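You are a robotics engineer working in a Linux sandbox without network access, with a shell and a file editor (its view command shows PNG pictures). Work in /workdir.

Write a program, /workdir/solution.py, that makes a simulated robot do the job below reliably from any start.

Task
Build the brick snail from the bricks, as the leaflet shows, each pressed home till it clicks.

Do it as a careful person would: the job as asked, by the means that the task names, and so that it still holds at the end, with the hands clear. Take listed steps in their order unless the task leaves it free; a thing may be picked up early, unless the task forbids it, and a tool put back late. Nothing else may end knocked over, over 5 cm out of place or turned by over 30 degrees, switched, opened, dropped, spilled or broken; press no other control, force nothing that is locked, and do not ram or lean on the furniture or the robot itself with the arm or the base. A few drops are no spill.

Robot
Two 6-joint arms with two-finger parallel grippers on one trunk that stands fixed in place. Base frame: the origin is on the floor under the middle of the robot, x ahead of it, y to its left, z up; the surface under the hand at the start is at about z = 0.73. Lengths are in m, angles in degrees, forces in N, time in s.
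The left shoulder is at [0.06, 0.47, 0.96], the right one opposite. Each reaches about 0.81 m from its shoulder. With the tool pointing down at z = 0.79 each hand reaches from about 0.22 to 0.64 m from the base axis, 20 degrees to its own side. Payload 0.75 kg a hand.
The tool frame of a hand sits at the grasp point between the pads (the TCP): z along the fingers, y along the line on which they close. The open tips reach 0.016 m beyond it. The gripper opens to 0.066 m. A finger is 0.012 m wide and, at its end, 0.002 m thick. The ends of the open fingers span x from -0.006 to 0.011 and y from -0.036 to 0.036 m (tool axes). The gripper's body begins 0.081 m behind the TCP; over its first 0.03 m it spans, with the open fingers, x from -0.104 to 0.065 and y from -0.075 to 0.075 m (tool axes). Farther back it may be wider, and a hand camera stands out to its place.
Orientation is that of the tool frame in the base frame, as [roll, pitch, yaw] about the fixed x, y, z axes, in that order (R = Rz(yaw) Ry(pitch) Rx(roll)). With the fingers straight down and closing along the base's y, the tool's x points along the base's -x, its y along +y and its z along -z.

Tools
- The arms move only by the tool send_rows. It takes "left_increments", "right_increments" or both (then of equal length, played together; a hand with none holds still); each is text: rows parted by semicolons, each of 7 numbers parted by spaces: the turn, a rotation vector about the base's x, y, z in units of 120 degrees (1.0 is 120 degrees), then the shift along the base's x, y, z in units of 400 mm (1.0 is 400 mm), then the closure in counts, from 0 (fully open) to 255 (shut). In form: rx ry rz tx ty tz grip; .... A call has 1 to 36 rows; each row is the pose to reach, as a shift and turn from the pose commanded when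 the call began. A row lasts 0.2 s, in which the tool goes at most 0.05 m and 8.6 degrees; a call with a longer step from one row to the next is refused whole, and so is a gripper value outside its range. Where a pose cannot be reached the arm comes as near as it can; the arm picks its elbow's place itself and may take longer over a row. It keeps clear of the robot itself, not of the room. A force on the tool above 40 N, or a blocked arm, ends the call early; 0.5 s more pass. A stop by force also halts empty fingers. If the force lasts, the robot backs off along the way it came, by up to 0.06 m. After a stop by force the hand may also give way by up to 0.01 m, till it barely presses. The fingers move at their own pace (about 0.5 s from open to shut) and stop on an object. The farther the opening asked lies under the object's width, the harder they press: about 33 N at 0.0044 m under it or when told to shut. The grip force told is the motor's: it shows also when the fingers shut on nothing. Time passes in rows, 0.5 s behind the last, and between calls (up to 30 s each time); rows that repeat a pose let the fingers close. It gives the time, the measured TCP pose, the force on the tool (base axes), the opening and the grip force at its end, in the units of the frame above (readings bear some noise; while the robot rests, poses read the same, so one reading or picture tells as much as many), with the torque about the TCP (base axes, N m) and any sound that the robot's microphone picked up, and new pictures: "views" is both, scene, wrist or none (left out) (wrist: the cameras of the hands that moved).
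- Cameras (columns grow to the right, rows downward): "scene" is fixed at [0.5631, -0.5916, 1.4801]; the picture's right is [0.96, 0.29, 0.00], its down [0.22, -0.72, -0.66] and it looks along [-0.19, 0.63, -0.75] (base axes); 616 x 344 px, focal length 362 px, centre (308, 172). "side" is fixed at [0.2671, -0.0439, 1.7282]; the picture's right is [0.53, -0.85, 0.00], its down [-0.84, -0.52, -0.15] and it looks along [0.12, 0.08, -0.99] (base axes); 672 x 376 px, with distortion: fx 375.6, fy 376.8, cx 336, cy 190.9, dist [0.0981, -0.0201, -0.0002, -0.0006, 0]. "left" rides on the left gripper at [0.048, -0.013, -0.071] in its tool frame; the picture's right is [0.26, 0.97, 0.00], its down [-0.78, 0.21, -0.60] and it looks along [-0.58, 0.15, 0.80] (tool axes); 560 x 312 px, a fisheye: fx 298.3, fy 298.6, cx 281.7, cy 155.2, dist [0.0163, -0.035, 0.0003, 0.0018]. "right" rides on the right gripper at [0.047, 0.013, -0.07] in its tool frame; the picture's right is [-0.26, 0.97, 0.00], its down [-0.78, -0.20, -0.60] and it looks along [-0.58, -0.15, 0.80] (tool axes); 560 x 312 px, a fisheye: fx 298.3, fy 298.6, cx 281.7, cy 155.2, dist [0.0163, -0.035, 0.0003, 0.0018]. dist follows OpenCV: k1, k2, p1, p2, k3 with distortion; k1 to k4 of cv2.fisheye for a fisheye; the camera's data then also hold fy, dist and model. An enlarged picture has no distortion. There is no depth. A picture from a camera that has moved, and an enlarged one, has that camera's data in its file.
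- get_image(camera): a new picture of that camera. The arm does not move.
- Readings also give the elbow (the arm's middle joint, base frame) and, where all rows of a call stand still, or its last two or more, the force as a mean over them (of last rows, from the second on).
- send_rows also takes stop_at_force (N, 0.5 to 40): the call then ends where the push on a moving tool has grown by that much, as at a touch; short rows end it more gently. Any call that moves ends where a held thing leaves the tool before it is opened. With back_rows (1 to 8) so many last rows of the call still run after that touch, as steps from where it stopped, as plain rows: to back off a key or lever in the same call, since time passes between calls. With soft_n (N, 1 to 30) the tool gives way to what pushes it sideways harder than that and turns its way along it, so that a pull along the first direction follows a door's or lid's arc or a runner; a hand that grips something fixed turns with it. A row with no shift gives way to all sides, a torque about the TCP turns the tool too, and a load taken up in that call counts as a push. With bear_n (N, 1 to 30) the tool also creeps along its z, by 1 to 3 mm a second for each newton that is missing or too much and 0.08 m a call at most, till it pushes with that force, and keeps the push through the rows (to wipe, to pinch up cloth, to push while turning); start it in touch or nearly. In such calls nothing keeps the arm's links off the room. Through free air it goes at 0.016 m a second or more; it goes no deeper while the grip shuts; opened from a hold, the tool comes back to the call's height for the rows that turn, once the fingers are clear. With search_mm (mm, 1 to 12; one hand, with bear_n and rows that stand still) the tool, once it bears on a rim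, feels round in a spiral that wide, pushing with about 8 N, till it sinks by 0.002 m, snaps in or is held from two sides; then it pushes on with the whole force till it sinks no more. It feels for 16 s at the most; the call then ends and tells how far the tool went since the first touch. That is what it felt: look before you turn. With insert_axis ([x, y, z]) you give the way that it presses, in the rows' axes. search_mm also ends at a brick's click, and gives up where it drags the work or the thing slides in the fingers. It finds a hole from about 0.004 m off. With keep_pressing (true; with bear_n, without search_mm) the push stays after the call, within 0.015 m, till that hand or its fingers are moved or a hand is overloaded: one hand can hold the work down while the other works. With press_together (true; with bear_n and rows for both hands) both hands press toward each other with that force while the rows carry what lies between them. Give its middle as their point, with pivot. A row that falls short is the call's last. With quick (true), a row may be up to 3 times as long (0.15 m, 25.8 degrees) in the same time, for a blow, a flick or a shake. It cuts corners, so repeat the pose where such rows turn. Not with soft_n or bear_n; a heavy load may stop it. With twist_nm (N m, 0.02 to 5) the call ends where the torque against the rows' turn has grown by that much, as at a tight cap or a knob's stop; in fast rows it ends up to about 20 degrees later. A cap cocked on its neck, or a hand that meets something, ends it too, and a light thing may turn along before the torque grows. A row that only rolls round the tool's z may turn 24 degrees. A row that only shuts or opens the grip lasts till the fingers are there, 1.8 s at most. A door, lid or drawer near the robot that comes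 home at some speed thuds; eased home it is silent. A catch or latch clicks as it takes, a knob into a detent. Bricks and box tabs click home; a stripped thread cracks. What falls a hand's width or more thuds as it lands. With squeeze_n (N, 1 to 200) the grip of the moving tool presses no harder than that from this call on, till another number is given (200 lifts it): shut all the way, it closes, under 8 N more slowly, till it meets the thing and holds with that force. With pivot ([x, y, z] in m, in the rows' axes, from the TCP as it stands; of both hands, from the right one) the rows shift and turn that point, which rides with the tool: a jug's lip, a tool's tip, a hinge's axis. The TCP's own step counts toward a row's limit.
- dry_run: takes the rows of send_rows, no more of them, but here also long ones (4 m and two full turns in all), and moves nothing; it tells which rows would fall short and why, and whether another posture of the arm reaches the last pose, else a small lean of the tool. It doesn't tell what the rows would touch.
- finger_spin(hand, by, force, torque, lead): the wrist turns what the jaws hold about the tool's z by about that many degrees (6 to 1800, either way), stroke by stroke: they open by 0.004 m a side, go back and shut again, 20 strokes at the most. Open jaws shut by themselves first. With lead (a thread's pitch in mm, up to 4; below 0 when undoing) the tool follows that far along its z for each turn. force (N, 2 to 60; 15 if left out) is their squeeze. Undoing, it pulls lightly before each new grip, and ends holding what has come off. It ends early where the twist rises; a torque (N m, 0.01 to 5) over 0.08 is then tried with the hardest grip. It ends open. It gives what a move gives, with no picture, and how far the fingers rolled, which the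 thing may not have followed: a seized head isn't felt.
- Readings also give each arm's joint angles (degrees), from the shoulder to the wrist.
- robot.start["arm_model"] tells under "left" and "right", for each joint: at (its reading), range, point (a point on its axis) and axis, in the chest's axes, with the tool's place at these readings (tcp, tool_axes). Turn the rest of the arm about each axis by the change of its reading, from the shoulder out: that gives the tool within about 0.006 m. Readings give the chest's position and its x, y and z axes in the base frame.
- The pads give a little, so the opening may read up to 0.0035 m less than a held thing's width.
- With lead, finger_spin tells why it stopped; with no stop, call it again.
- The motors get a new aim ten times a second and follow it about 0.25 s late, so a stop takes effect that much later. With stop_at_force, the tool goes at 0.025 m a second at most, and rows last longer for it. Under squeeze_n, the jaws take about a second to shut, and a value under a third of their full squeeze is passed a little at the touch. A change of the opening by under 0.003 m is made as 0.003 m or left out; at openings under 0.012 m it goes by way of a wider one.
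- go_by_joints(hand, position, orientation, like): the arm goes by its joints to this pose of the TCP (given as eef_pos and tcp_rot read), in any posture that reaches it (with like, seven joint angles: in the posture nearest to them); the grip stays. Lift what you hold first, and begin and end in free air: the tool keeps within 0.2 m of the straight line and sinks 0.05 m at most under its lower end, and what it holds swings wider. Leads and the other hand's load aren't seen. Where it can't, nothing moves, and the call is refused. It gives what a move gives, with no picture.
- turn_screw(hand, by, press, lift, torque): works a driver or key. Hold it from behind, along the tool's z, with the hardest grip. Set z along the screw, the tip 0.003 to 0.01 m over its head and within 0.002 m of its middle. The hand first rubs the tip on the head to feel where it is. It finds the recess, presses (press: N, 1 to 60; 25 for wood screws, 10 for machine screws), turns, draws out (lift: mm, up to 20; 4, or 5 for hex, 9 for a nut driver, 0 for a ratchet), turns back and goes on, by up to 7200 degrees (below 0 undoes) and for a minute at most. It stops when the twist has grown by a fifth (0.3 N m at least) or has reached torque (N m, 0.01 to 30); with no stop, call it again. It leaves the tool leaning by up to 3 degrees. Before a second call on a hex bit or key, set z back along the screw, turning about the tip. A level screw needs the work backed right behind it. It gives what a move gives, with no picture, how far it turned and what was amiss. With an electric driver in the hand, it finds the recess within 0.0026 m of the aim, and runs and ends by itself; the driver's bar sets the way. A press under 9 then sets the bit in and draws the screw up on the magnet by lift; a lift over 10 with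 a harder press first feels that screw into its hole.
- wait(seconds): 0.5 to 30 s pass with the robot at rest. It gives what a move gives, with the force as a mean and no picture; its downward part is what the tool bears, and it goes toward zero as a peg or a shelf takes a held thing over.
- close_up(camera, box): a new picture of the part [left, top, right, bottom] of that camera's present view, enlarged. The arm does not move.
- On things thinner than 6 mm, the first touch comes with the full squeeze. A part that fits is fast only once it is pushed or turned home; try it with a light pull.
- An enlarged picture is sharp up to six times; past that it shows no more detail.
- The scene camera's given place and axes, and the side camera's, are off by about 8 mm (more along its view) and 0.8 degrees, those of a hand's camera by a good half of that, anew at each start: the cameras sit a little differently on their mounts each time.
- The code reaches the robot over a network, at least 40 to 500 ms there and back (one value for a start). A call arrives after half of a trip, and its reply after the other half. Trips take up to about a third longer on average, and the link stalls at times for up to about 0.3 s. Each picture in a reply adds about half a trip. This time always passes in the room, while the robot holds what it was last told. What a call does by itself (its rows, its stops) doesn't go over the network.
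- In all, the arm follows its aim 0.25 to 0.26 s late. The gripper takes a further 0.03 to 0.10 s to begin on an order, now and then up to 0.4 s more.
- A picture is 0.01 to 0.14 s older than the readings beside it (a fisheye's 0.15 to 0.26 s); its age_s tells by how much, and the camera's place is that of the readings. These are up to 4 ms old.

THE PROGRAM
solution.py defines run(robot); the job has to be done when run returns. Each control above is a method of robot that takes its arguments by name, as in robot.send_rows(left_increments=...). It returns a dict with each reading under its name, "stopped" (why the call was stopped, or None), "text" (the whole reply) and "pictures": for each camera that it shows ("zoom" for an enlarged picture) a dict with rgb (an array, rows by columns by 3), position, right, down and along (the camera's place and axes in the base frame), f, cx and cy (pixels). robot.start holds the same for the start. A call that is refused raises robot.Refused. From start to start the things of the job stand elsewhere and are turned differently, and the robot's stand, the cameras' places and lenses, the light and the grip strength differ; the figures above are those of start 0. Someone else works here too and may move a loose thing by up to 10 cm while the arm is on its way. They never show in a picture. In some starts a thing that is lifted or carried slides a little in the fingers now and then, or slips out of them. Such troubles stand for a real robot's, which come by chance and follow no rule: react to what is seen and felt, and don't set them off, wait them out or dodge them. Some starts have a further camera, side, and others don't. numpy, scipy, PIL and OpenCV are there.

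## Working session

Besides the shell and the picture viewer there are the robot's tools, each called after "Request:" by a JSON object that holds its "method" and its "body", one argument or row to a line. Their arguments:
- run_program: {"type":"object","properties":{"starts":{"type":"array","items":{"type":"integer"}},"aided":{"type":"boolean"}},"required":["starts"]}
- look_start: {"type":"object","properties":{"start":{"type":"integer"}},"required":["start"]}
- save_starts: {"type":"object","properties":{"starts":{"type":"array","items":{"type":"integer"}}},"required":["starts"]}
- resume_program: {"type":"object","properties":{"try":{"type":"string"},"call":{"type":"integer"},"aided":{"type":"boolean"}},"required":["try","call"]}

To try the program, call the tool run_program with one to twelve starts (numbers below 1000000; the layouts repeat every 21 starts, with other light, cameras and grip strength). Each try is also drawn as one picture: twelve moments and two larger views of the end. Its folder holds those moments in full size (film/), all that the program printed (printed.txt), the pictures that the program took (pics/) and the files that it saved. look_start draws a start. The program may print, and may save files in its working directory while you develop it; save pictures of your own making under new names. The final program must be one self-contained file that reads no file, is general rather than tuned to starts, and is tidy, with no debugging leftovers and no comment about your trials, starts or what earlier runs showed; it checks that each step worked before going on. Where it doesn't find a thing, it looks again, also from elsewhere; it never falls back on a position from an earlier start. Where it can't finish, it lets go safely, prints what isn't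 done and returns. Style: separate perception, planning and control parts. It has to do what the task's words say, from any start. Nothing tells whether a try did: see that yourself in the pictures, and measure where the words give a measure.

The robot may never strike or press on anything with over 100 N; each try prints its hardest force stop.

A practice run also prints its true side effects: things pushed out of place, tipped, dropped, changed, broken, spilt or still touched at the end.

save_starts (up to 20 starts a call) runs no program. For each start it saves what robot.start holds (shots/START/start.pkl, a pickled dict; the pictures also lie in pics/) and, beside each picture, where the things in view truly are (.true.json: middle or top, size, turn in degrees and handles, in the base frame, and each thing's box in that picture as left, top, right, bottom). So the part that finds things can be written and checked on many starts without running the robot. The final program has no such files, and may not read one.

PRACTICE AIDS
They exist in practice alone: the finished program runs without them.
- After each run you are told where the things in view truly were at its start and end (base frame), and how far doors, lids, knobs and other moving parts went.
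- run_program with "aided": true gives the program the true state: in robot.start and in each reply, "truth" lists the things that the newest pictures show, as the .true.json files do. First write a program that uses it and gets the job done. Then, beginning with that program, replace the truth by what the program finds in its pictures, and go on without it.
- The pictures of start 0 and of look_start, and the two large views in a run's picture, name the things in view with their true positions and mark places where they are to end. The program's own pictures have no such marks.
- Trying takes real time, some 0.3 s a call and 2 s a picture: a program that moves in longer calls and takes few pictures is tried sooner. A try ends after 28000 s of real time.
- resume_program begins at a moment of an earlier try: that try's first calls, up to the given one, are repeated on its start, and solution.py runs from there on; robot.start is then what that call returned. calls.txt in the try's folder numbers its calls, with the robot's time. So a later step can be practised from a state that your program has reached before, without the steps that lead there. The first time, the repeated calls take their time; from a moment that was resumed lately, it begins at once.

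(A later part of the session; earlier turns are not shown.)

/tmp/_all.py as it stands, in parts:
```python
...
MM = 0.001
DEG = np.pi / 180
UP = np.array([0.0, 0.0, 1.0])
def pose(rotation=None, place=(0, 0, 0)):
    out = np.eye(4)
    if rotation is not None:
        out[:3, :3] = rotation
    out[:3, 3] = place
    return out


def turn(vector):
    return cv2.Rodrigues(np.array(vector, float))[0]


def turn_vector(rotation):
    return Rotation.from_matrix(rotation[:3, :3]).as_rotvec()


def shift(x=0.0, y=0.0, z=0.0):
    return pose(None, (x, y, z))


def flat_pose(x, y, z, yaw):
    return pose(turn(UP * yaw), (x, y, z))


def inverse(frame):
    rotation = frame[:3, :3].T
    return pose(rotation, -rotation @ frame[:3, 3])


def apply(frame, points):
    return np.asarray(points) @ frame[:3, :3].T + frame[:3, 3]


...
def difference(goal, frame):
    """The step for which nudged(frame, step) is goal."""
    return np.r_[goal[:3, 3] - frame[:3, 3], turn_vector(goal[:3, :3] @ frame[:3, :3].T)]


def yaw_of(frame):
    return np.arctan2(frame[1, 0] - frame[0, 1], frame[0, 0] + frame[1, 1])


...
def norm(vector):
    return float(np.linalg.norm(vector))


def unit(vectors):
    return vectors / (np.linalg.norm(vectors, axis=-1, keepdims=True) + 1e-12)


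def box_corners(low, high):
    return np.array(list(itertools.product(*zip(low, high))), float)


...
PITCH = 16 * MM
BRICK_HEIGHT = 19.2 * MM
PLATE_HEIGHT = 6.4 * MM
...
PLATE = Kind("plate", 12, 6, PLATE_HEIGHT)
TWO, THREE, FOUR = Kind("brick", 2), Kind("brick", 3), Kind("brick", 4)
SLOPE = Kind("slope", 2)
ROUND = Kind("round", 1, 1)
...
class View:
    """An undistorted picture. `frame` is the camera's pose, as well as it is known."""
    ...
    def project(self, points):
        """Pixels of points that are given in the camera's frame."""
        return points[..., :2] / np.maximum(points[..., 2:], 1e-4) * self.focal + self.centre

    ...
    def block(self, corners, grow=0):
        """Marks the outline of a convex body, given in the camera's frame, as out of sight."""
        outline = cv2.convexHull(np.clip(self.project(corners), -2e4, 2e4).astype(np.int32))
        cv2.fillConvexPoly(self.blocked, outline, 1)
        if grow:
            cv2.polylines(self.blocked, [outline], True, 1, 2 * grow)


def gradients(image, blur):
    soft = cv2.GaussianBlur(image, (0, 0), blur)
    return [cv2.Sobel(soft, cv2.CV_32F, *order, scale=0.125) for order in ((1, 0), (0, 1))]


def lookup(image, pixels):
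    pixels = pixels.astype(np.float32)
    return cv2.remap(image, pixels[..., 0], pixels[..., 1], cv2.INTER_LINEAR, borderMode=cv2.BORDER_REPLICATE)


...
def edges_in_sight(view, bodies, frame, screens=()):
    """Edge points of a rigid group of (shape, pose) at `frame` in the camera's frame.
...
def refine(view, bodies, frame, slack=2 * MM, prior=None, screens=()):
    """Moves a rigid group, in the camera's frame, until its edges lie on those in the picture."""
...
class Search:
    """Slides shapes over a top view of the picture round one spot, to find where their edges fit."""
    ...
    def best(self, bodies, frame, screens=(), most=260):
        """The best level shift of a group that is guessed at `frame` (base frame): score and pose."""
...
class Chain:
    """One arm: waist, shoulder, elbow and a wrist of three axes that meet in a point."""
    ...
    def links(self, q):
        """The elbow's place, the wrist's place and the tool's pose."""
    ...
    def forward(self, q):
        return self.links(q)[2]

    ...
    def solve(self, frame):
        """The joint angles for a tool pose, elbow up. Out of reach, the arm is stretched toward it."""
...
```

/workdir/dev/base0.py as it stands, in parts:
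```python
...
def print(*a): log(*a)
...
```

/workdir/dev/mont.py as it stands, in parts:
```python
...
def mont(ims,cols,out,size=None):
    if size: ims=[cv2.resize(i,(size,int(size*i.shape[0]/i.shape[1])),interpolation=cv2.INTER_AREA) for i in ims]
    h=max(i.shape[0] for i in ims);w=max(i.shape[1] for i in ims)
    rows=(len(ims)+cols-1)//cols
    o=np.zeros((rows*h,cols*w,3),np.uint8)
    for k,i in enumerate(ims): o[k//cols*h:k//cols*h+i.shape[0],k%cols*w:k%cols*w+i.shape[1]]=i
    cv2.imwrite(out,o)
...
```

```bash
cd /workdir && cat dev/lib.py dev/mk.sh dev/base0.py dev/e_fing.py; cat /tmp/t7.py
```

```text
import glob,sys,pickle,json,time
src=''.join(open(f).read() for f in sorted(glob.glob('/workdir/src/[a-y]_*.py')))
open('/tmp/_all.py','w').write(src)
exec(compile(src,'/tmp/_all.py','exec'))
sys.path.insert(0,'/workdir')
from dev.mont import mont
np.set_printoptions(precision=2,suppress=True,linewidth=200)
def kind_of(name):
    if 'plate' in name: return PLATE
    if 'sloped' in name: return SLOPE
    if 'round' in name: return ROUND
    for k,v in (('by-two',TWO),('by-three',THREE),('by-four',FOUR)):
        if k in name: return v
def true_pose(t):
    return flat_pose(t['centre'][0],t['centre'][1],t['foot_top_z'][0],t['yaw']*DEG)
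def draw(view,bodies,frame,img=None,col=(0,255,255),screens=(),k=1):
    if img is None: img=cv2.resize(np.ascontiguousarray(view.rgb[...,::-1]),None,fx=k,fy=k,interpolation=cv2.INTER_CUBIC)
    e=edges_in_sight(view,bodies,frame,screens)
    for p in view.project(apply(frame,e.point)):
        p=(p+.5)*k-.5
        cv2.circle(img,tuple(np.rint(p*16).astype(int)),14,col,-1,cv2.LINE_AA,4)
    return img
def fmt(d): return '[%6.1f %6.1f %6.1f | %5.1f %5.1f %5.1f]'%(*(d[:3]/MM),*(d[3:]/DEG))
from dev.plot import plot
#!/bin/bash
# usage: mk.sh experiment.py  -> solution.py = sources + experiment
cd /workdir; cat src/[a-y]_*.py "$@" > solution.py; python3 -m py_compile solution.py && echo built
import numpy as np, cv2, pickle, time, os
from scipy.spatial.transform import Rotation as Rot
np.set_printoptions(precision=4,suppress=True,linewidth=200)
def down(yaw,tilt=0):
    return (Rot.from_euler('z',yaw,degrees=True)*Rot.from_euler('y',180-tilt,degrees=True))
class Arm:
    def __init__(s,robot,side):
        s.robot,s.side=robot,side; s.r=robot.start
        s.cp,s.cR=s.pose(); s.g=0
    def pose(s):
        return np.array(s.r[s.side+'_eef_pos']),Rot.from_euler('xyz',s.r[s.side+'_tcp_rot'],degrees=True)
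    def cmd(s,p,R,g=None,step=0.04,hold=0,views='none',**k):
        if g is not None: s.g=g
        d=np.array(p)-s.cp; rv=(R*s.cR.inv()).as_rotvec(degrees=True)
        n=int(max(1,np.ceil(np.linalg.norm(d)/step),np.ceil(np.linalg.norm(rv)/8)))
        rows=[np.r_[rv/120*f,d/0.4*f] for f in list(np.arange(1,n+1)/n)+[1]*hold]
        t=';'.join(' '.join('%.6f'%v for v in r)+' %d'%s.g for r in rows)
        s.r=s.robot.send_rows(**{s.side+'_increments':t},views=views,**k)
        s.cp,s.cR=np.array(p,float),R
        return s.r
    def show(s,tag=''):
        p,R=s.pose()
        print(tag,'t',s.r['time'],'err',(p-s.cp)*1000,(R*s.cR.inv()).as_rotvec(degrees=True).round(2),'F',s.r[s.side+'_ft_force'],'q',s.r[s.side+'_joint angles'],'w',s.r[s.side+'_gripper_width'],s.r['stopped'])
    def go(s,p,R,g=None,it=2,**k):
        p=np.array(p,float)
        s.cmd(p,R,g,**k)
        for i in range(it):
            mp,mR=s.pose()
            s.cmd(s.cp+p-mp,(R*mR.inv())*s.cR)
        return s.r
LOG=open('log.txt','w')
def log(*a): builtins.print(*a,file=LOG,flush=True)
import builtins
def print(*a): log(*a)
def find(r,name): return [t for t in r['truth'] if t['name']==name]
import pickle
def run(robot):
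    L=[]
    for g in (0,64,128,190,255):
        t=time0=robot.send_rows(left_increments='0 0 0 0 0 0 %d;0 0 0 0 0 0 %d'%(g,g),right_increments='0 0 0 0 0 0 %d;0 0 0 0 0 0 %d'%(g,g),views='none')
        for s in('left','right'):
            r=robot.close_up(camera=s,box=[80,0,480,222])
            L.append(dict(side=s,g=g,pic=r['pictures']['zoom'],r={k:v for k,v in t.items() if k not in('pictures','truth')}))
    pickle.dump(L,open('log.pkl','wb'))
exec(open('/workdir/dev/lib.py').read())
from scipy.optimize import least_squares
L=pickle.load(open('/workdir/runs/009_start3/log.pkl','rb'))
def read(r,side): return pose(Rotation.from_euler('xyz',r[side+'_tcp_rot'],degrees=True).as_matrix(),r[side+'_eef_pos'])
D=[]
M={s:np.mean([difference(inverse(read(l['r'],s))@View(l['pic']).frame,np.eye(4)) for l in L if l['side']==s],0) for s in('left','right')}
for l in L:
    v=View(l['pic']);g=cv2.GaussianBlur(v.rgb.astype(np.float32),(0,0),.6)
    m=((g.max(2)<105)&(np.ptp(g,axis=2)<22)).astype(np.uint8)
    m=cv2.morphologyEx(m,cv2.MORPH_OPEN,np.ones((3,3)));n,lab=cv2.connectedComponents(m)
    m=np.isin(lab,[k for k in np.unique(lab[-1]) if k and (lab==k).sum()>5000]).astype(np.uint8)
    w=l['r'][l['side']+'_gripper_width']
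    pts=[(u,m[:,u].argmax()-.5) for u in range(5,555,3) if m[:,u].any() and m[:,u].argmax()<470]
    pts=np.array(pts);c=v.project(apply(inverse(nudged(np.eye(4),M[l['side']])),np.array([[0,0,.016]])))[0]
    extra=[]
    if w>.01:
        for r in range(270,500,4):
            row=m[r];u=285
            if row[u]: continue
            if row[u:].any(): extra.append((u+row[u:].argmax()-.5,r))
            if row[:u].any(): extra.append((u-1-row[:u][::-1].argmax()+.5,r))
    D.append((l['side'],w,v,np.r_[pts,np.array(extra).reshape(-1,2)]))
def bodies(x):
    a,t,xn,xf,yo,xo,kx,kz,kr,ky0,ky1,kx2,yi=x[:13]*MM
    zb=-.04
    wedge=np.array([(a,0,.016),(-a,0,.016),(a,t,.016),(-a,t,.016),(xn,yi,zb),(xf,yi,zb),(xo,yo,zb),(xf,yo,zb)])
    an=np.arange(12)*np.pi/6
    kn=np.array([(kx+kr*np.cos(b)+(kx2 if y==ky1 else 0),y,kz+kr*np.sin(b)) for b in an for y in(ky0,ky1)])
    return wedge,kn
def polys(x,s,w,v):
    off=x[13:16] if s=='left' else x[16:19]
    rot=x[19:22] if s=='left' else x[22:25]
    C=inverse(nudged(nudged(np.eye(4),M[s]),np.r_[off*MM,rot*DEG]))
    return [cv2.convexHull(v.project(apply(C,(b+[0,w/2,0])*[1,sg,1])).astype(np.float32))[:,0].astype(float) for b in bodies(x) for sg in(1,-1)]
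def sd(P,pts):
    e=np.roll(P,-1,0)-P;n=unit(np.c_[e[:,1],-e[:,0]]);n*=np.sign(((P-P.mean(0))*n).sum(1))[:,None]
    return (pts@n.T-(P*n).sum(1)).max(1)
def res(x):
    return np.concatenate([np.min([sd(P,pts) for P in polys(x,s,w,v)],0) for s,w,v,pts in D]+[x[13:19]*.3,x[19:]*6,[(x[0]-6)*10]])
x=np.array([6,2,15,-15,25,15,12,-38,10,8,32,0,0]+[0]*12,float)
for fs in(20,5,1):
    r=least_squares(res,x,loss='cauchy',f_scale=fs,diff_step=None,jac=lambda x:np.array([(res(x+.05*e)-res(x-.05*e))/.1 for e in np.eye(len(x))]).T,max_nfev=25);x=r.x
    print(x,np.median(abs(r.fun)))
ims=[]
for i in (1,5,9,0,4,8):
    s,w,v,pts=D[i];im=(255*(v.rgb[...,::-1]/255.)**.55).astype(np.uint8).copy()
    for P in polys(x,s,w,v): cv2.polylines(im,[np.rint(P*16).astype(np.int32)],True,(0,0,255),1,cv2.LINE_AA,4)
    ims.append(im[200:])
mont(ims,3,'/tmp/a.png');print({s:fmt(M[s]) for s in M})
```

View /workdir/start0/pics/000_scene.png

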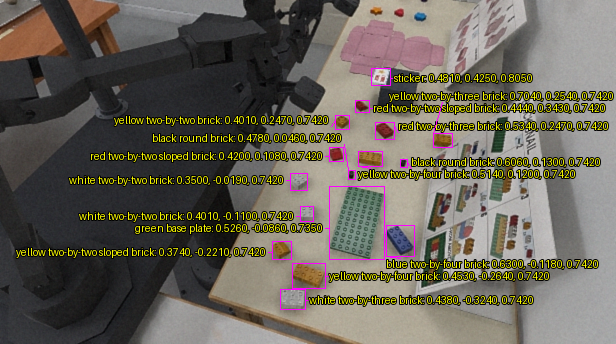

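```bash
cd /workdir && cat dev/mont.py dev/plot.py; ls runs runs/006_start8 runs/006_start8/pics | head -80; python3 -c "
import json
t=json.load(open('shots/0/pics/000_scene.true.json'))
print(json.dumps(t)[:2500])"
```

```text
import sys,cv2,numpy as np
def mont(ims,cols,out,size=None):
    if size: ims=[cv2.resize(i,(size,int(size*i.shape[0]/i.shape[1])),interpolation=cv2.INTER_AREA) for i in ims]
    h=max(i.shape[0] for i in ims);w=max(i.shape[1] for i in ims)
    rows=(len(ims)+cols-1)//cols
    o=np.zeros((rows*h,cols*w,3),np.uint8)
    for k,i in enumerate(ims): o[k//cols*h:k//cols*h+i.shape[0],k%cols*w:k%cols*w+i.shape[1]]=i
    cv2.imwrite(out,o)
if __name__=='__main__':
    mont([cv2.imread(f) for f in sys.argv[4:]],int(sys.argv[2]),sys.argv[1],int(sys.argv[3]))
import cv2,numpy as np
def plot(panels,out,cols=3,W=600,H=330):
    rows=(len(panels)+cols-1)//cols;img=np.full((rows*H,cols*W,3),255,np.uint8)
    for k,(title,series) in enumerate(panels):
        ox,oy=k%cols*W,k//cols*H
        S=[(np.arange(len(s)),np.array(s,float)) if not isinstance(s,tuple) else (np.array(s[0],float),np.array(s[1],float)) for s in series]
        x0,x1=min(s[0].min() for s in S),max(s[0].max() for s in S);y0,y1=min(s[1].min() for s in S),max(s[1].max() for s in S)
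        cv2.rectangle(img,(ox+10,oy+25),(ox+W-10,oy+H-10),(200,200,200))
        cv2.putText(img,'%s y %.2f..%.2f x %.2f..%.2f'%(title,y0,y1,x0,x1),(ox+10,oy+18),0,.5,(0,0,0))
        for (x,y),c,raw in zip(S,[(255,0,0),(0,0,255),(0,160,0),(0,0,0),(255,0,255),(0,170,220)]*3,series):
            p=np.c_[ox+10+(x-x0)/(x1-x0+1e-9)*(W-20),oy+H-10-(y-y0)/(y1-y0+1e-9)*(H-35)].astype(np.int32)
            if not isinstance(raw,tuple): cv2.polylines(img,[p],False,c,1,cv2.LINE_AA)
            for a in p: cv2.circle(img,tuple(a),2 if isinstance(raw,tuple) else 1,c,-1)
    cv2.imwrite(out,img)
runs:
002_start0
003_start7
004_start8
005_start8
006_start8
007_start13
007_start3
007_start8
008_start13
009_start3

runs/006_start8:
calls.txt
film
film.png
log.pkl
log.txt
pics
printed.txt
solution.py

runs/006_start8/pics:
000_left.json
000_left.png
000_right.json
000_right.png
000_scene.json
000_scene.png
000_side.json
000_side.png
006_zoom.json
006_zoom.png
013_zoom.json
013_zoom.png
020_zoom.json
020_zoom.png
027_zoom.json
027_zoom.png
034_zoom.json
034_zoom.png
041_zoom.json
041_zoom.png
048_zoom.json
048_zoom.png
055_zoom.json
055_zoom.png
063_zoom.json
063_zoom.png
070_zoom.json
070_zoom.png
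079_zoom.json
079_zoom.png
082_zoom.json
082_zoom.png
086_zoom.json
086_zoom.png
091_zoom.json
091_zoom.png
096_zoom.json
096_zoom.png
097_zoom.json
097_zoom.png
098_right.json
098_right.png
099_zoom.json
099_zoom.png
{"time_s": 0.0, "things": [{"name": "green base plate", "centre": [0.526, -0.086, 0.735], "size": [0.192, 0.096, 0.011], "yaw": -90.0, "tilt": 0, "foot_top_z": [0.73, 0.741], "box": [329, 186, 384, 259]}, {"name": "yellow two-by-two sloped brick", "centre": [0.374, -0.221, 0.742], "size": [0.032, 0.032, 0.023], "yaw": 52.0, "tilt": 0, "foot_top_z": [0.73, 0.753], "box": [272, 241, 291, 259]}, {"name": "yellow two-by-four brick", "centre": [0.514, 0.12, 0.742], "size": [0.064, 0.032, 0.023], "yaw": 5.0, "tilt": 0, "foot_top_z": [0.73, 0.753], "box": [358, 151, 382, 166]}, {"name": "yellow two-by-four brick", "centre": [0.453, -0.264, 0.742], "size": [0.064, 0.032, 0.023], "yaw": 176.0, "tilt": 0, "foot_top_z": [0.73, 0.753], "box": [292, 263, 325, 288]}, {"name": "red two-by-three brick", "centre": [0.534, 0.247, 0.742], "size": [0.048, 0.032, 0.023], "yaw": 137.0, "tilt": 0, "foot_top_z": [0.73, 0.753], "box": [375, 122, 394, 139]}, {"name": "white two-by-three brick", "centre": [0.438, -0.324, 0.742], "size": [0.048, 0.032, 0.023], "yaw": -167.0, "tilt": 0, "foot_top_z": [0.73, 0.753], "box": [280, 289, 305, 309]}, {"name": "yellow two-by-two brick", "centre": [0.401, 0.247, 0.742], "size": [0.032, 0.032, 0.023], "yaw": -29.0, "tilt": 0, "foot_top_z": [0.73, 0.753], "box": [335, 115, 349, 129]}, {"name": "white two-by-two brick", "centre": [0.35, -0.019, 0.742], "size": [0.032, 0.032, 0.023], "yaw": 149.0, "tilt": 0, "foot_top_z": [0.73, 0.753], "box": [290, 173, 307, 190]}, {"name": "blue two-by-four brick", "centre": [0.63, -0.118, 0.742], "size": [0.064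, 0.032, 0.023], "yaw": 132.0, "tilt": 0, "foot_top_z": [0.73, 0.753], "box": [386, 225, 414, 256]}, {"name": "red two-by-two sloped brick", "centre": [0.42, 0.108, 0.742], "size": [0.032, 0.032, 0.023], "yaw": -55.0, "tilt": 0, "foot_top_z": [0.73, 0.753], "box": [329, 147, 343, 161]}, {"name": "white two-by-two brick", "centre": [0.401, -0.11, 0.742], "size": [0.032, 0.032, 0.023], "yaw": -165.0, "tilt": 0, "foot_top_z": [0.73, 0.753], "box": [300, 206, 313, 221]}, {"name": "red two-by-two sloped brick", "centre": [0.444, 0.343, 0.742], "size": [0.032, 0.032, 0.023], "yaw": 46.0, "tilt": 0, "foot_top_z": [0.73, 0.753], "box": [355, 100, 369, 112]}, {"name": "yellow two-by-three brick", "centre": [0.704, 0.254, 0.742], "size": [0.048, 0.032, 0.023], "yaw": 5.0, "tilt": 0, "foot_top_z": [0.73, 0.753], "box": [433, 133, 452, 147]}, {"name": "black round brick", "centre": [0.606, 0.13, 0.742], "size": [0.0
```

```bash
cd /workdir && sed -e 's/x\[19:\]\*6,\[(x\[0\]-6)\*10\]/x[19:]*0/' -e 's/\[x\[13:19\]\*.3,/[x[13:19]*.05,/' -e 's/np.r_\[off\*MM,rot\*DEG\]/np.r_[off*MM,rot*0]/' /tmp/t7.py > /tmp/t8.py && time python3 /tmp/t8.py
```

```text
[  5.12  -0.46 -28.   -28.99  24.56  17.31  16.3  -53.32  12.1    4.34  22.24  -0.9    6.31  -1.     1.    -5.76  -1.    -0.43  -1.25   0.     0.     0.     0.     0.     0.  ] 1.3671893592579067
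[  5.13  -0.39 -26.71 -26.76  26.04  16.21  12.72 -50.3   11.85   4.37  23.59   0.69   5.6   -0.68   1.36  -6.    -1.09  -0.44  -1.73   0.     0.     0.     0.     0.     0.  ] 0.7174646557363644
[  5.18  -0.08 -24.8  -24.81  26.12  16.18  13.87 -52.2   11.56   4.41  23.55   0.71   5.33   0.16   1.35  -7.89  -0.46  -0.35  -3.39   0.     0.     0.     0.     0.     0.  ] 0.5519097023190085
{'left': '[  48.1  -12.8  -71.3 | -31.1 -24.0  72.5]', 'right': '[  47.2   12.0  -71.0 | -25.6 -33.4 100.8]'}
real	0m8.088s
user	0m12.354s
sys	0m0.176s
```

View /tmp/a.png

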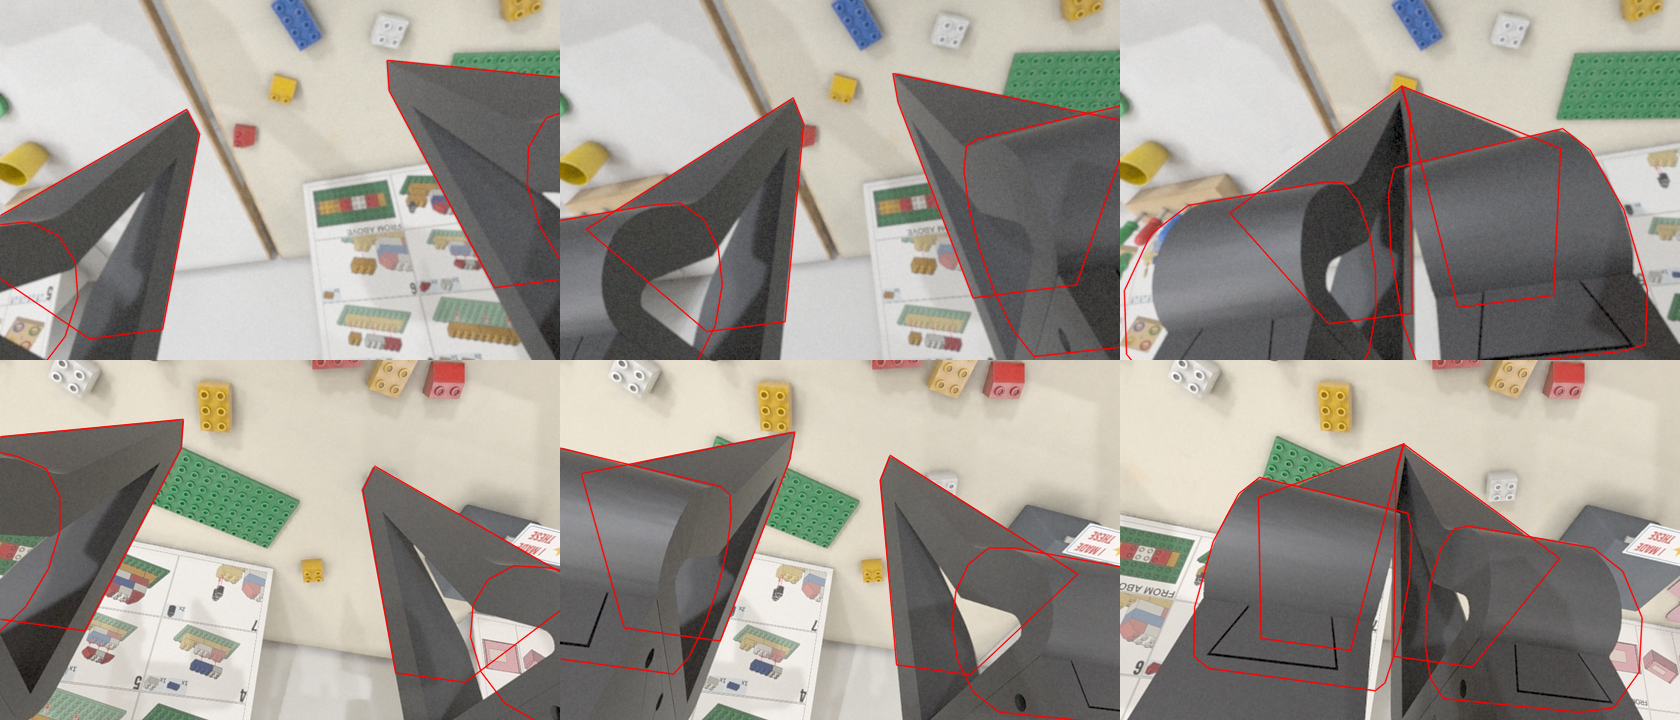

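```bash
cd /workdir && cat > src/d_hand_eye.py <<'EOF'


# ======================================================================================
# Perception: the hand in its own camera.
# ======================================================================================

FINGER_TIP = 16 * MM
FINGER_WEDGE = MM * np.array([(5.2, 0, 16), (-5.2, 0, 16), (-24.8, 5.3, -40), (-24.8, 26.1, -40), (16.2, 26.1, -40)])
FINGER_KNUCKLE = MM * np.array([(13.9 + 11.6 * np.cos(a), y, -52.2 + 11.6 * np.sin(a))
                                for a in np.arange(12) * np.pi / 6 for y in (4.4, 23.6)])
FINGER_ROOT = MM * box_corners((-25, 3, -58), (10, 27, -40))


def on_fingers(points, opening):
    """Points of one finger, placed on both, in the tool's frame."""
    return [(points + (0, opening / 2, 0)) * (1, side, 1) for side in (1, -1)]


def block_fingers(view, mount, opening):
    for part in (FINGER_WEDGE, FINGER_KNUCKLE, FINGER_ROOT):
        for corners in on_fingers(part, opening):
            view.block(apply(inverse(mount), corners), grow=3)


def finger_outline(view, mount, opening):
    """Points on the outline of the finger ends (camera frame) and the outward normals in the picture."""
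    points, normals = [], []
    for corners in on_fingers(FINGER_WEDGE, opening):
        corners = apply(inverse(mount), corners)
        pixels = view.project(corners)
        ring = ConvexHull(pixels).vertices
        for i, j in zip(ring, np.roll(ring, -1)):
            if min(i, j) < 2:
                i, j = sorted((i, j))
                normal = unit(pixels[j] - pixels[i])[::-1] * (1, -1)
                normal *= np.sign(normal @ (pixels[i] - pixels.mean(0)))
                for share in np.linspace(0.1, 0.9, 10) if j < 2 else np.linspace(0.02, 0.4, 20):
                    points.append(corners[i] + share * (corners[j] - corners[i]))
                    normals.append(normal)
    return np.array(points), np.array(normals)


def fit_mount(view, mount, opening):
    """The camera's true place on the hand, from the outline of the dark fingers, and how well it fits."""
    for step, blur in ((1.5 * MM, 2.5), (0.4 * MM, 1.2), (0.12 * MM, 0.8)):
        points, normals = finger_outline(view, mount, opening)
        offsets = np.array(list(itertools.product(range(-8, 9), repeat=3))) * step
        pixels = view.project(points - offsets[:, None])
        gx, gy = (lookup(slope, pixels) for slope in gradients(view.log.mean(2), blur))
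        rise = gx * normals[:, 0] + gy * normals[:, 1] - np.abs(gy * normals[:, 0] - gx * normals[:, 1])
        scores = (rise / (np.abs(rise) + 0.3 / blur)).mean(1)
        mount = mount @ shift(*offsets[scores.argmax()])
    return mount, scores.max()
EOF
cat > /tmp/t9.py <<'EOF'
exec(open('/workdir/dev/lib.py').read())
L=pickle.load(open('/workdir/runs/009_start3/log.pkl','rb'))
def read(r,side): return pose(Rotation.from_euler('xyz',r[side+'_tcp_rot'],degrees=True).as_matrix(),r[side+'_eef_pos'])
ims=[]
for l in L:
    v=View(l['pic']);M=inverse(read(l['r'],l['side']))@v.frame;w=l['r'][l['side']+'_gripper_width']
    if w<.01: continue
    t=time.time();m,s=fit_mount(v,M,w);print(l['side'],w,m[:3,3]*1000,(m-M)[:3,3]*1000,s,time.time()-t)
    block_fingers(v,m,w);im=v.rgb[...,::-1].copy();im[v.blocked>0,2]=160;ims.append(im)
mont(ims[:4],4,'/tmp/a.png',400)
EOF
python3 /tmp/t9.py; cat runs/006_start8/calls.txt | head -5; python3 - <<'EOF'
import pickle
s=pickle.load(open('/workdir/shots/0/start.pkl','rb'))
print(s['arm_model']); print(s.keys())
EOF
```

```text
left 0.066 [ 48.6  -11.38 -80.25] [ 0.53  1.41 -8.9 ] 0.4224880130588629 0.1178274154663086
right 0.066 [ 46.95  11.59 -74.8 ] [-0.32 -0.21 -3.86] 0.47553438474163606 0.08920979499816895
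left 0.0488 [ 48.49 -11.34 -79.68] [ 0.39  1.45 -8.42] 0.40229423291564254 0.08850455284118652
right 0.0488 [ 46.62  11.66 -74.06] [-0.55 -0.27 -3.24] 0.4380578814699224 0.08645439147949219
left 0.033 [ 48.6  -11.37 -80.11] [ 0.5   1.42 -8.85] 0.3900755266729947 0.08544111251831055
right 0.033 [ 46.67  11.63 -74.59] [-0.39 -0.26 -3.47] 0.404946194061448 0.08816766738891602
left 0.0172 [ 47.75 -11.03 -78.15] [-0.35  1.77 -6.89] 0.417540295083016 0.08748030662536621
right 0.0172 [ 46.76  11.59 -74.94] [-0.55 -0.43 -3.91] 0.42635215846194785 0.08588743209838867
1 2.8 s send_rows
2 4.1 s send_rows
3 4.9 s send_rows
4 5.7 s send_rows
5 5.9 s close_up
{'left': {'at': [51.49, 13.99, 0.01, 76.68, -0.02, 90.3, 51.26], 'range': [[-175.0, 175.0], [-104.0, 70.0], [0.0, 0.0], [2.0, 178.0], [-175.0, 175.0], [-105.0, 126.0], [-175.0, 175.0]], 'point': [[0.06, 0.47, -0.048], [0.06, 0.47, 0.0], [0.06, 0.47, 0.0], [0.1411, 0.368, 0.2767], [0.2657, 0.2115, 0.2744], [0.3279, 0.1333, 0.2732], [0.3268, 0.1347, 0.1685]], 'axis': [[0.0, 0.0, -1.0], [0.7825, 0.6226, 0.0], [0.0, 0.0, 0.0], [0.7825, 0.6226, 0.0], [-0.6226, 0.7825, 0.0117], [0.7825, 0.6226, 0.0003], [0.0104, -0.0135, 0.9999]], 'slides': [False, False, False, False, False, False, False], 'tcp': [0.3259, 0.136, 0.0735], 'tool_axes': [[-0.9999, 0.0032, 0.0096], [0.0033, 0.9999, 0.0134], [-0.0096, 0.0135, -0.9999]]}, 'right': {'at': [51.83, 15.61, 0.0, 79.75, -0.07, 85.5, 51.56], 'range': [[-175.0, 175.0], [-104.0, 70.0], [0.0, 0.0], [2.0, 178.0], [-175.0, 175.0], [-105.0, 126.0], [-175.0, 175.0]], 'point': [[0.06, -0.47, -0.0481], [0.06, -0.47, 0.0], [0.06, -0.47, 0.0], [0.1453, -0.3614, 0.2729], [0.2684, -0.2049, 0.2542], [0.3299, -0.1266, 0.2448], [0.3291, -0.1279, 0.1401]], 'axis': [[0.0, 0.0, 1.0], [-0.7861, 0.618, 0.0], [0.0, 0.0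, 0.0], [-0.7861, 0.618, 0.0], [0.6153, 0.7827, -0.0935], [-0.7862, 0.618, -0.0011], [-0.0084, -0.0126, -0.9999]], 'slides': [False, False, False, False, False, False, False], 'tcp': [0.3283, -0.1291, 0.0451], 'tool_axes': [[-1.0, -0.0039, 0.0077], [-0.004, 0.9999, -0.0125], [-0.0076, -0.0126, -0.9999]]}}
dict_keys(['stopped', 'text', 'time', 'left_eef_pos', 'left_tcp_rot', 'left_ft_force', 'left_moment', 'left_gripper_width', 'left_grip_force', 'left_joint angles', 'left_elbow', 'right_eef_pos', 'right_tcp_rot', 'right_ft_force', 'right_moment', 'right_gripper_width', 'right_grip_force', 'right_joint angles', 'right_elbow', 'chest position', 'chest axes', 'pictures', 'arm_model'])
```

View /tmp/a.png

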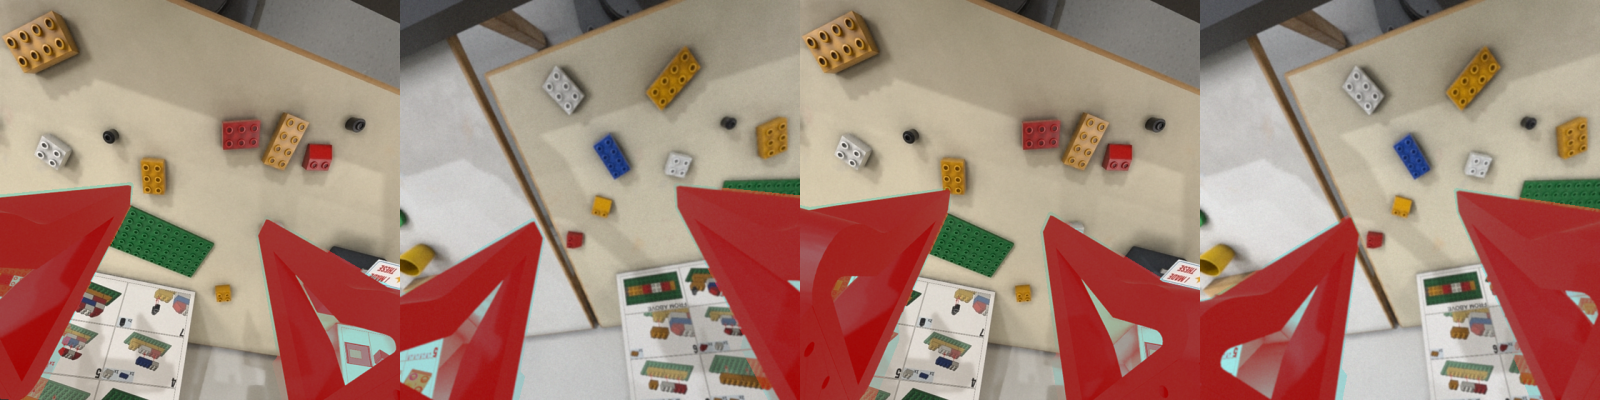

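```bash
cd /workdir && cat > src/h_arm.py <<'EOF'


# ======================================================================================
# Control: one arm, its gripper and its camera.
# ======================================================================================

PLAY = np.array([0.1, 0.7, 0.35, 0.18, 0.2, 0.13]) * DEG
BIAS_SPREAD = np.array([1.5, 1.5, 1.5, 2.5, 2.5, 2.5]) * DEG
WIDE, NEAR = [80, 0, 480, 222], [140, 40, 420, 196]
FULL_OPENING = 66 * MM


class Arm:
    """`tool` is where the hand truly is, as far as known: the reading, corrected by `bias`."""

    def __init__(self, robot, side):
        self.robot, self.side = robot, side
        start = robot.start
        chest = pose(np.array(start["chest axes"]).T, start["chest position"])
        self.chain = Chain(start["arm_model"][side], chest)
        self.bias, self.doubt = np.zeros(6), np.diag(BIAS_SPREAD ** 2)
        self.closure = 0
        self._note(start)
        self.aim = self.joints + self._sag(self.joints)
        self.looked_from = self.joints
        self.mount = inverse(self.chain.forward(self.joints)) @ View(start["pictures"][side]).frame

    def _note(self, reply):
        self.reply = reply
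        axes = Rotation.from_euler("xyz", reply[self.side + "_tcp_rot"], degrees=True).as_matrix()
        self.joints = self.chain.solve(pose(axes, reply[self.side + "_eef_pos"]))
        self.opening = reply[self.side + "_gripper_width"]

    def _sag(self, q):
        reach = norm((self.chain.links(q)[1] - self.chain.shoulder)[:2])
        return np.array([0, -2.4 * reach, -0.3, 0, 0, 0]) * DEG

    @property
    def tool(self):
        return self.chain.forward(self.joints + self.bias)

    def send(self, aims, hold=0, **options):
        """Plays joint aims as rows. Returns why the call was stopped, if it was."""
        aims = list(aims) + [aims[-1]] * hold
        for first in range(0, len(aims), 36):
            origin = self.chain.forward(self.aim)
            steps = [difference(self.chain.forward(q), origin) for q in aims[first:first + 36]]
            rows = ";".join(" ".join(f"{v:.6f}" for v in np.r_[s[3:] / (120 * DEG), s[:3] / 0.4]) + f" {self.closure}"
                            for s in steps)
            self._note(self.robot.send_rows(**{self.side + "_increments": rows}, views="none", **options))
            self.aim = aims[first:first + 36][-1]
            if self.reply["stopped"]:
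                self.resync()
                return self.reply["stopped"]
        return None

    def resync(self):
        """In free air each joint rests within its play of its aim."""
        rest = self.joints + self._sag(self.joints)
        self.aim = rest + np.clip(self.aim - rest, -PLAY, PLAY)

    def _line(self, start, end, pace):
        """Joint aims that take the TCP along a straight line, easing in and out."""
        a, b = self.chain.forward(start), self.chain.forward(end)
        effort = max(norm(b[:3, 3] - a[:3, 3]) / 0.045, norm(turn_vector(b @ inverse(a))) / (8 * DEG), 1e-6)
        count = int(np.ceil(1.3 * effort / pace))
        while True:
            shares = np.arange(count + 1) / count
            shares = 0.5 * (shares + 0.5 - 0.5 * np.cos(np.pi * shares))
            frames = [pose(self.chain.forward(start + s * (end - start))[:3, :3], a[:3, 3] + s * (b - a)[:3, 3])
                      for s in shares]
            aims = [self.chain.solve(frame) for frame in frames]
            frames = [self.chain.forward(q) for q in aims]
            steps = np.array([difference(*pair) for pair in zip(frames[1:], frames)])
            if max(map(norm, steps[:, :3])) < 0.048 and max(map(norm, steps[:, 3:])) < 8.3 * DEG:
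                return aims[1:]
            count += 1 + count // 6

    def go(self, *goals, pace=1.0, hold=0, **options):
        """Moves the tool through these poses, leading each joint by its sag and its play."""
        aims, last, at = [], self.aim, self.joints
        for goal in goals:
            q = self.chain.solve(goal) - self.bias
            lag = np.clip(last - at - self._sag(at), -PLAY, PLAY)
            lead = np.where(np.abs(q - at) > 0.04 * DEG, PLAY * np.sign(q - at), lag)
            aims += self._line(last, q + self._sag(q) + lead, pace)
            last, at = aims[-1], q
        stopped = self.send(aims, hold, **options)
        self.resync()
        return stopped

    def grip(self, opening, **options):
        self.closure = int(np.clip(round(255 * (1 - opening / FULL_OPENING)), 0, 255))
        self.send([self.aim], 1, **options)

    def look(self, box=WIDE):
        view = View(self.robot.close_up(camera=self.side, box=box)["pictures"]["zoom"])
        view.frame = self.tool @ self.mount
        block_fingers(view, self.mount, self.opening)
        moved = np.abs(self.joints - self.looked_from)
        self.doubt = self.doubt + np.eye(6) * (0.03 * DEG) ** 2 + np.eye(6) * (0.6 * DEG) ** 2 * min(norm(moved), 1)
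        self.looked_from = self.joints
        return view

    def sensitivity(self, place):
        """How a thing that is seen at this place moves with the bias of each joint."""
        jacobian = self.chain.jacobian(self.joints + self.bias)
        jacobian[:3] += np.cross(jacobian[3:].T, place - self.tool[:3, 3]).T
        return jacobian

    def measure(self, view, bodies, guess, unsure, slack=2 * MM, screens=()):
        """Fits a group that is near `guess`, with the covariance `unsure`, both in the base frame."""
        jacobian = self.sensitivity(guess[:3, 3])
        axes = np.kron(np.eye(2), view.frame[:3, :3])
        stiffness = axes.T @ np.linalg.inv(jacobian @ self.doubt @ jacobian.T + unsure) @ axes
        seen = inverse(view.frame) @ guess
        return refine(view, bodies, seen, slack, (seen, stiffness), screens)

    def learn(self, view, fit, known, unsure):
        """Corrects the bias by a fit of something whose pose is `known` with the covariance `unsure`."""
        seen = view.frame @ fit.pose
        jacobian = self.sensitivity(seen[:3, 3])
        axes = np.kron(np.eye(2), view.frame[:3, :3])
        blur = axes @ np.linalg.inv(fit.information + np.eye(6)) @ axes.T + covariance(0.2 * MM, 0.2 * MM, 0.1 * DEG, 0.1 * DEG)
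        gain = self.doubt @ jacobian.T @ np.linalg.inv(jacobian @ self.doubt @ jacobian.T + unsure + blur)
        self.bias = self.bias + gain @ difference(known, seen)
        self.doubt = self.doubt - gain @ jacobian @ self.doubt
        view.frame = self.tool @ self.mount


def covariance(across, upward, tilt, yaw):
    return np.diag(np.array([across, across, upward, tilt, tilt, yaw]) ** 2)
EOF
cat > dev/base1.py <<'EOF'


import pickle, builtins, time
np.set_printoptions(precision=2,suppress=True,linewidth=220)
LOG=open('log.txt','w')
def log(*a): builtins.print(*a,file=LOG,flush=True)
def fmt(d): return '[%6.1f %6.1f %6.1f |%5.1f %5.1f %5.1f]'%(*(d[:3]/MM),*(d[3:]/DEG))
TABLE=0.73
def kind_of(name):
    if 'plate' in name: return PLATE
    if 'sloped' in name: return SLOPE
    if 'round' in name: return ROUND
    for k,v in (('by-two',TWO),('by-three',THREE),('by-four',FOUR)):
        if k in name: return v
def true_pose(t):
    return flat_pose(t['centre'][0],t['centre'][1],t['foot_top_z'][0],t['yaw']*DEG)
def truth(robot):
    return robot.get_image(camera='scene')['truth']
def flatten(f,z=TABLE): return flat_pose(f[0,3],f[1,3],z,yaw_of(f))
DOWN=pose(turn((0,np.pi,0)))
def draw(view,bodies,frame,img=None,col=(0,255,255),screens=()):
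    if img is None: img=np.ascontiguousarray(view.rgb[...,::-1]).copy()
    e=edges_in_sight(view,bodies,frame,screens)
    for p in view.project(apply(frame,e.point)):
        cv2.circle(img,tuple(np.rint(p*16).astype(int)),10,col,-1,cv2.LINE_AA,4)
    return img
N=[0]
def save(img,tag):
    N[0]+=1;cv2.imwrite('v%03d_%s.jpg'%(N[0],tag),img)
def calibrate(arm):
    v=arm.look();m,s=fit_mount(v,arm.mount,arm.opening);log('mount',(m-arm.mount)[:3,3]*1000,s);arm.mount=m
def sight(arm,view,bodies,guess,radius,extent,screens=(),yaws=(0,),sure=None,tag=''):
    s=Search(view,guess[:3,3]+UP*.02*(bodies[0][0] is not PLATE)+UP*.01*(bodies[0][0] is PLATE),radius,extent,.8*MM)
    sc=[(k,inverse(view.frame)@p) for k,p in screens]
    c,g=max((s.best(bodies,guess@flat_pose(0,0,0,y*DEG),sc) for y in yaws),key=lambda a:a[0])
    fit=arm.measure(view,bodies,g,covariance(.01,.0005,.1*DEG,5*DEG),3*MM,sc)
    fit=arm.measure(view,bodies,view.frame@fit.pose,covariance(.01,.0005,.1*DEG,5*DEG),1*MM,sc)
    raw=view.frame@fit.pose
    if fit.score>.55: arm.learn(view,fit,guess,sure if sure is not None else covariance(.008,.0003,.05*DEG,1.5*DEG))
    log('sight',tag,'%.2f %.2f n%d'%(c,fit.score,fit.count),fmt(difference(raw,guess)),'->',fmt(difference(view.frame@fit.pose,guess)),'bias',arm.bias/DEG)
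    return fit
def roll_ok(arm,frames):
    def cost(f):
        q=arm.chain.solve(f);return abs(q[5])
    return min(frames,key=cost)
def state(arm,tag=''):
    r=arm.reply;s=arm.side
    log('  ',tag,'t %.1f'%r['time'],'F',np.array(r[s+'_ft_force']),'M',np.array(r[s+'_moment']),'w',r[s+'_gripper_width'],r[s+'_grip_force'],'z %.4f'%arm.tool[2,3],r['stopped'] or '', [l for l in r['text'].split('\n') if not l.startswith(('left_','right_','time','chest','pic'))][:4])
def pick(arm,kind,p,flip=None,depth=7.5*MM):
    cands=[flat_pose(0,0,0,a) for a in ((0,np.pi) if flip is None else (flip,))]
    g=roll_ok(arm,[p@c@shift(0,0,depth+FINGER_TIP)@DOWN for c in cands]);rel=inverse(p)@g
    here=arm.tool;up=here.copy();up[2,3]=max(here[2,3],.87)
    arm.go(up,shift(0,0,.87-g[2,3])@g,shift(0,0,.06)@g);log('hover',fmt(difference(arm.tool,shift(0,0,.06)@g)))
    if not hasattr(arm,'cal'): calibrate(arm);arm.cal=1
    B=[(kind,np.eye(4))]
    for h,rad in((.025,.025),(0,.008)):
        v=arm.look();fit=sight(arm,v,B,p,rad,.045,yaws=(-6,-3,0,3,6),tag='pick');save(draw(v,B,fit.pose),'pick')
        p=flatten(v.frame@fit.pose);g=p@rel
        arm.go(shift(0,0,h)@g,pace=.5);log('at',fmt(difference(arm.tool,shift(0,0,h)@g)))
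    if norm(difference(arm.tool,g)[:3])>1.5*MM: arm.go(g);log('at',fmt(difference(arm.tool,g)))
    exp=inverse(arm.tool)@p
    arm.grip(0);state(arm,'grip')
    arm.go(shift(0,0,.03)@g,pace=.5)
    v=arm.look();fit=refine(v,B,inverse(arm.mount)@inverse(rel),5*MM);fit=refine(v,B,fit.pose,1*MM);save(draw(v,B,fit.pose),'held')
    held=arm.mount@fit.pose;log('held',fit.score,fit.count,fmt(difference(held,inverse(rel))),'vs seen',fmt(difference(held,exp)))
    return held
def servo_look(arm,kind,held,bodies,plate,seat,rad=.006,tag=''):
    B=[(kind,np.eye(4))];v=arm.look()
    h=refine(v,B,inverse(arm.mount)@held,2*MM);h=refine(v,B,h.pose,.7*MM);held=arm.mount@h.pose
    fit=sight(arm,v,bodies,plate,rad,.11,[(kind,v.frame@h.pose)],yaws=(-3,0,3) if rad>.007 else (0,),tag='plate')
    save(draw(v,B,h.pose,draw(v,bodies,fit.pose,screens=[(kind,h.pose)]),(255,0,255)),'place')
    err=difference(inverse(fit.pose@seat)@h.pose,np.eye(4))
    log('REL',tag,fmt(err),'held %.2f'%h.score,fmt(difference(held,inverse(DOWN)@shift(0,0,-.0235))) )
    return held,v.frame@fit.pose,err
def seat_of(col,n,layer,yaw=0): return flat_pose((col+(n-1)/2-5.5)*PITCH,0,PLATE_HEIGHT+layer*BRICK_HEIGHT,yaw)
def approach(arm,kind,held,bodies,plate,seat,off=(0,0),tol=.5*MM):
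    g=plate@seat@inverse(held)
    a=arm.tool;a[2,3]=.87
    arm.go(a,shift(0,0,.87-g[2,3])@g,shift(0,0,.035)@g)
    held,plate,err=servo_look(arm,kind,held,bodies,plate,seat,.008)
    for i in range(7):
        h=.015 if i==0 else .008
        arm.go(plate@seat@shift(*off,h)@inverse(held),pace=.5)
        held,plate,err=servo_look(arm,kind,held,bodies,plate,seat,.004)
        if i and norm(err[:2]-off)<tol: break
    return held,plate
EOF
cat > dev/e_snap.py <<'EOF'
def run(robot):
    T=robot.start['truth']
    P=true_pose([t for t in T if 'plate' in t['name']][0])
    arm=min((Arm(robot,s) for s in('left','right')),key=lambda a:norm(a.chain.shoulder-P[:3,3]))
    other=Arm(robot,'left' if arm.side=='right' else 'right')
    sg=np.sign(other.chain.shoulder[1]);other.go(pose(other.tool[:3,:3],(.3,.42*sg,1.03)))
    bricks=sorted([t for t in T if kind_of(t['name']) in(TWO,THREE,FOUR)],key=lambda t:norm(arm.chain.shoulder-t['centre']))
    if norm(apply(P,(.05,0,0))-arm.chain.shoulder)<norm(apply(P,(-.05,0,0))-arm.chain.shoulder): P=P@flat_pose(0,0,0,np.pi)
    bodies=[(PLATE,np.eye(4))]
    for layer,t in enumerate(bricks[:2]):
        kind=kind_of(t['name']);log('=====',t['name'])
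        held=pick(arm,kind,true_pose(t))
        seat=min((seat_of(1,kind.columns,layer,y) for y in(0,np.pi)),key=lambda s:abs(arm.chain.solve(P@s@inverse(held))[5]))
        held,P=approach(arm,kind,held,bodies,P,seat)
        for k in range(9):
            if layer==0:
                f=shift(0,0,-.004)@arm.chain.forward(arm.aim);arm.send([arm.chain.solve(f)]);state(arm,'down')
            else:
                if k>2: break
                arm.send([arm.aim],5,bear_n=(5,15,30)[k]);state(arm,'bear');arm.resync()
            held,P,err=servo_look(arm,kind,held,bodies,P,seat,.004)
        log(arm.reply['text'])
        arm.grip(.05);arm.resync();arm.go(shift(0,0,.05)@arm.tool,pace=.5);arm.grip(.066)
        bodies.append((kind,seat))
        log([ (x['name'],x['centre'],x['yaw'],x['tilt'],x['foot_top_z']) for x in truth(robot) if x['name'] in(t['name'],'green base plate') or 'snail' in x['name']])
EOF
dev/mk.sh dev/base1.py dev/e_snap.py; python3 - <<'EOF'
import json,numpy as np
for s in range(20):
    T=json.load(open(f'/workdir/shots/{s}/pics/000_scene.true.json'))['things']
    p=[t for t in T if 'plate' in t['name']][0]
    c=np.array(p['centre'][:2]);d=np.array([np.cos(np.radians(p['yaw'])),np.sin(np.radians(p['yaw']))])
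    print(s,c,p['yaw'],[[round(float(np.linalg.norm(c+k*d-[.06,y])),2) for k in(-.08,0,.08)] for y in(.47,-.47)])
EOF
```

```text
built
0 [ 0.526 -0.086] -90.0 [[0.67, 0.73, 0.79], [0.66, 0.6, 0.56]]
1 [ 0.568 -0.123] 92.0 [[0.84, 0.78, 0.72], [0.58, 0.62, 0.66]]
2 [ 0.506 -0.18 ] -179.0 [[0.84, 0.79, 0.75], [0.6, 0.53, 0.47]]
3 [0.522 0.095] -103.0 [[0.56, 0.6, 0.63], [0.8, 0.73, 0.66]]
4 [0.376 0.054] -174.0 [[0.57, 0.52, 0.49], [0.66, 0.61, 0.57]]
5 [ 0.447 -0.08 ] 90.0 [[0.74, 0.67, 0.61], [0.5, 0.55, 0.61]]
6 [ 0.381 -0.056] 100.0 [[0.69, 0.62, 0.54], [0.47, 0.52, 0.58]]
7 [0.46  0.011] -174.0 [[0.66, 0.61, 0.57], [0.69, 0.63, 0.57]]
8 [ 0.424 -0.16 ] -93.0 [[0.66, 0.73, 0.8], [0.54, 0.48, 0.43]]
9 [0.491 0.038] 164.0 [[0.68, 0.61, 0.54], [0.7, 0.67, 0.64]]
10 [ 0.36  -0.075] -84.0 [[0.55, 0.62, 0.7], [0.56, 0.5, 0.44]]
11 [0.468 0.063] -120.0 [[0.56, 0.58, 0.6], [0.75, 0.67, 0.59]]
12 [0.401 0.106] -69.0 [[0.43, 0.5, 0.57], [0.72, 0.67, 0.62]]
13 [ 0.399 -0.145] -93.0 [[0.64, 0.7, 0.77], [0.53, 0.47, 0.41]]
14 [0.424 0.111] -102.0 [[0.47, 0.51, 0.56], [0.76, 0.69, 0.61]]
15 [0.437 0.003] 96.0 [[0.67, 0.6, 0.53], [0.55, 0.6, 0.66]]
16 [ 0.584 -0.102] -101.0 [[0.73, 0.78, 0.83], [0.7, 0.64, 0.59]]
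17 [ 0.479 -0.122] 161.0 [[0.79, 0.73, 0.66], [0.59, 0.54, 0.51]]
18 [ 0.529 -0.102] 94.0 [[0.81, 0.74, 0.68], [0.56, 0.6, 0.64]]
19 [ 0.453 -0.129] 177.0 [[0.77, 0.72, 0.67], [0.58, 0.52, 0.47]]
```

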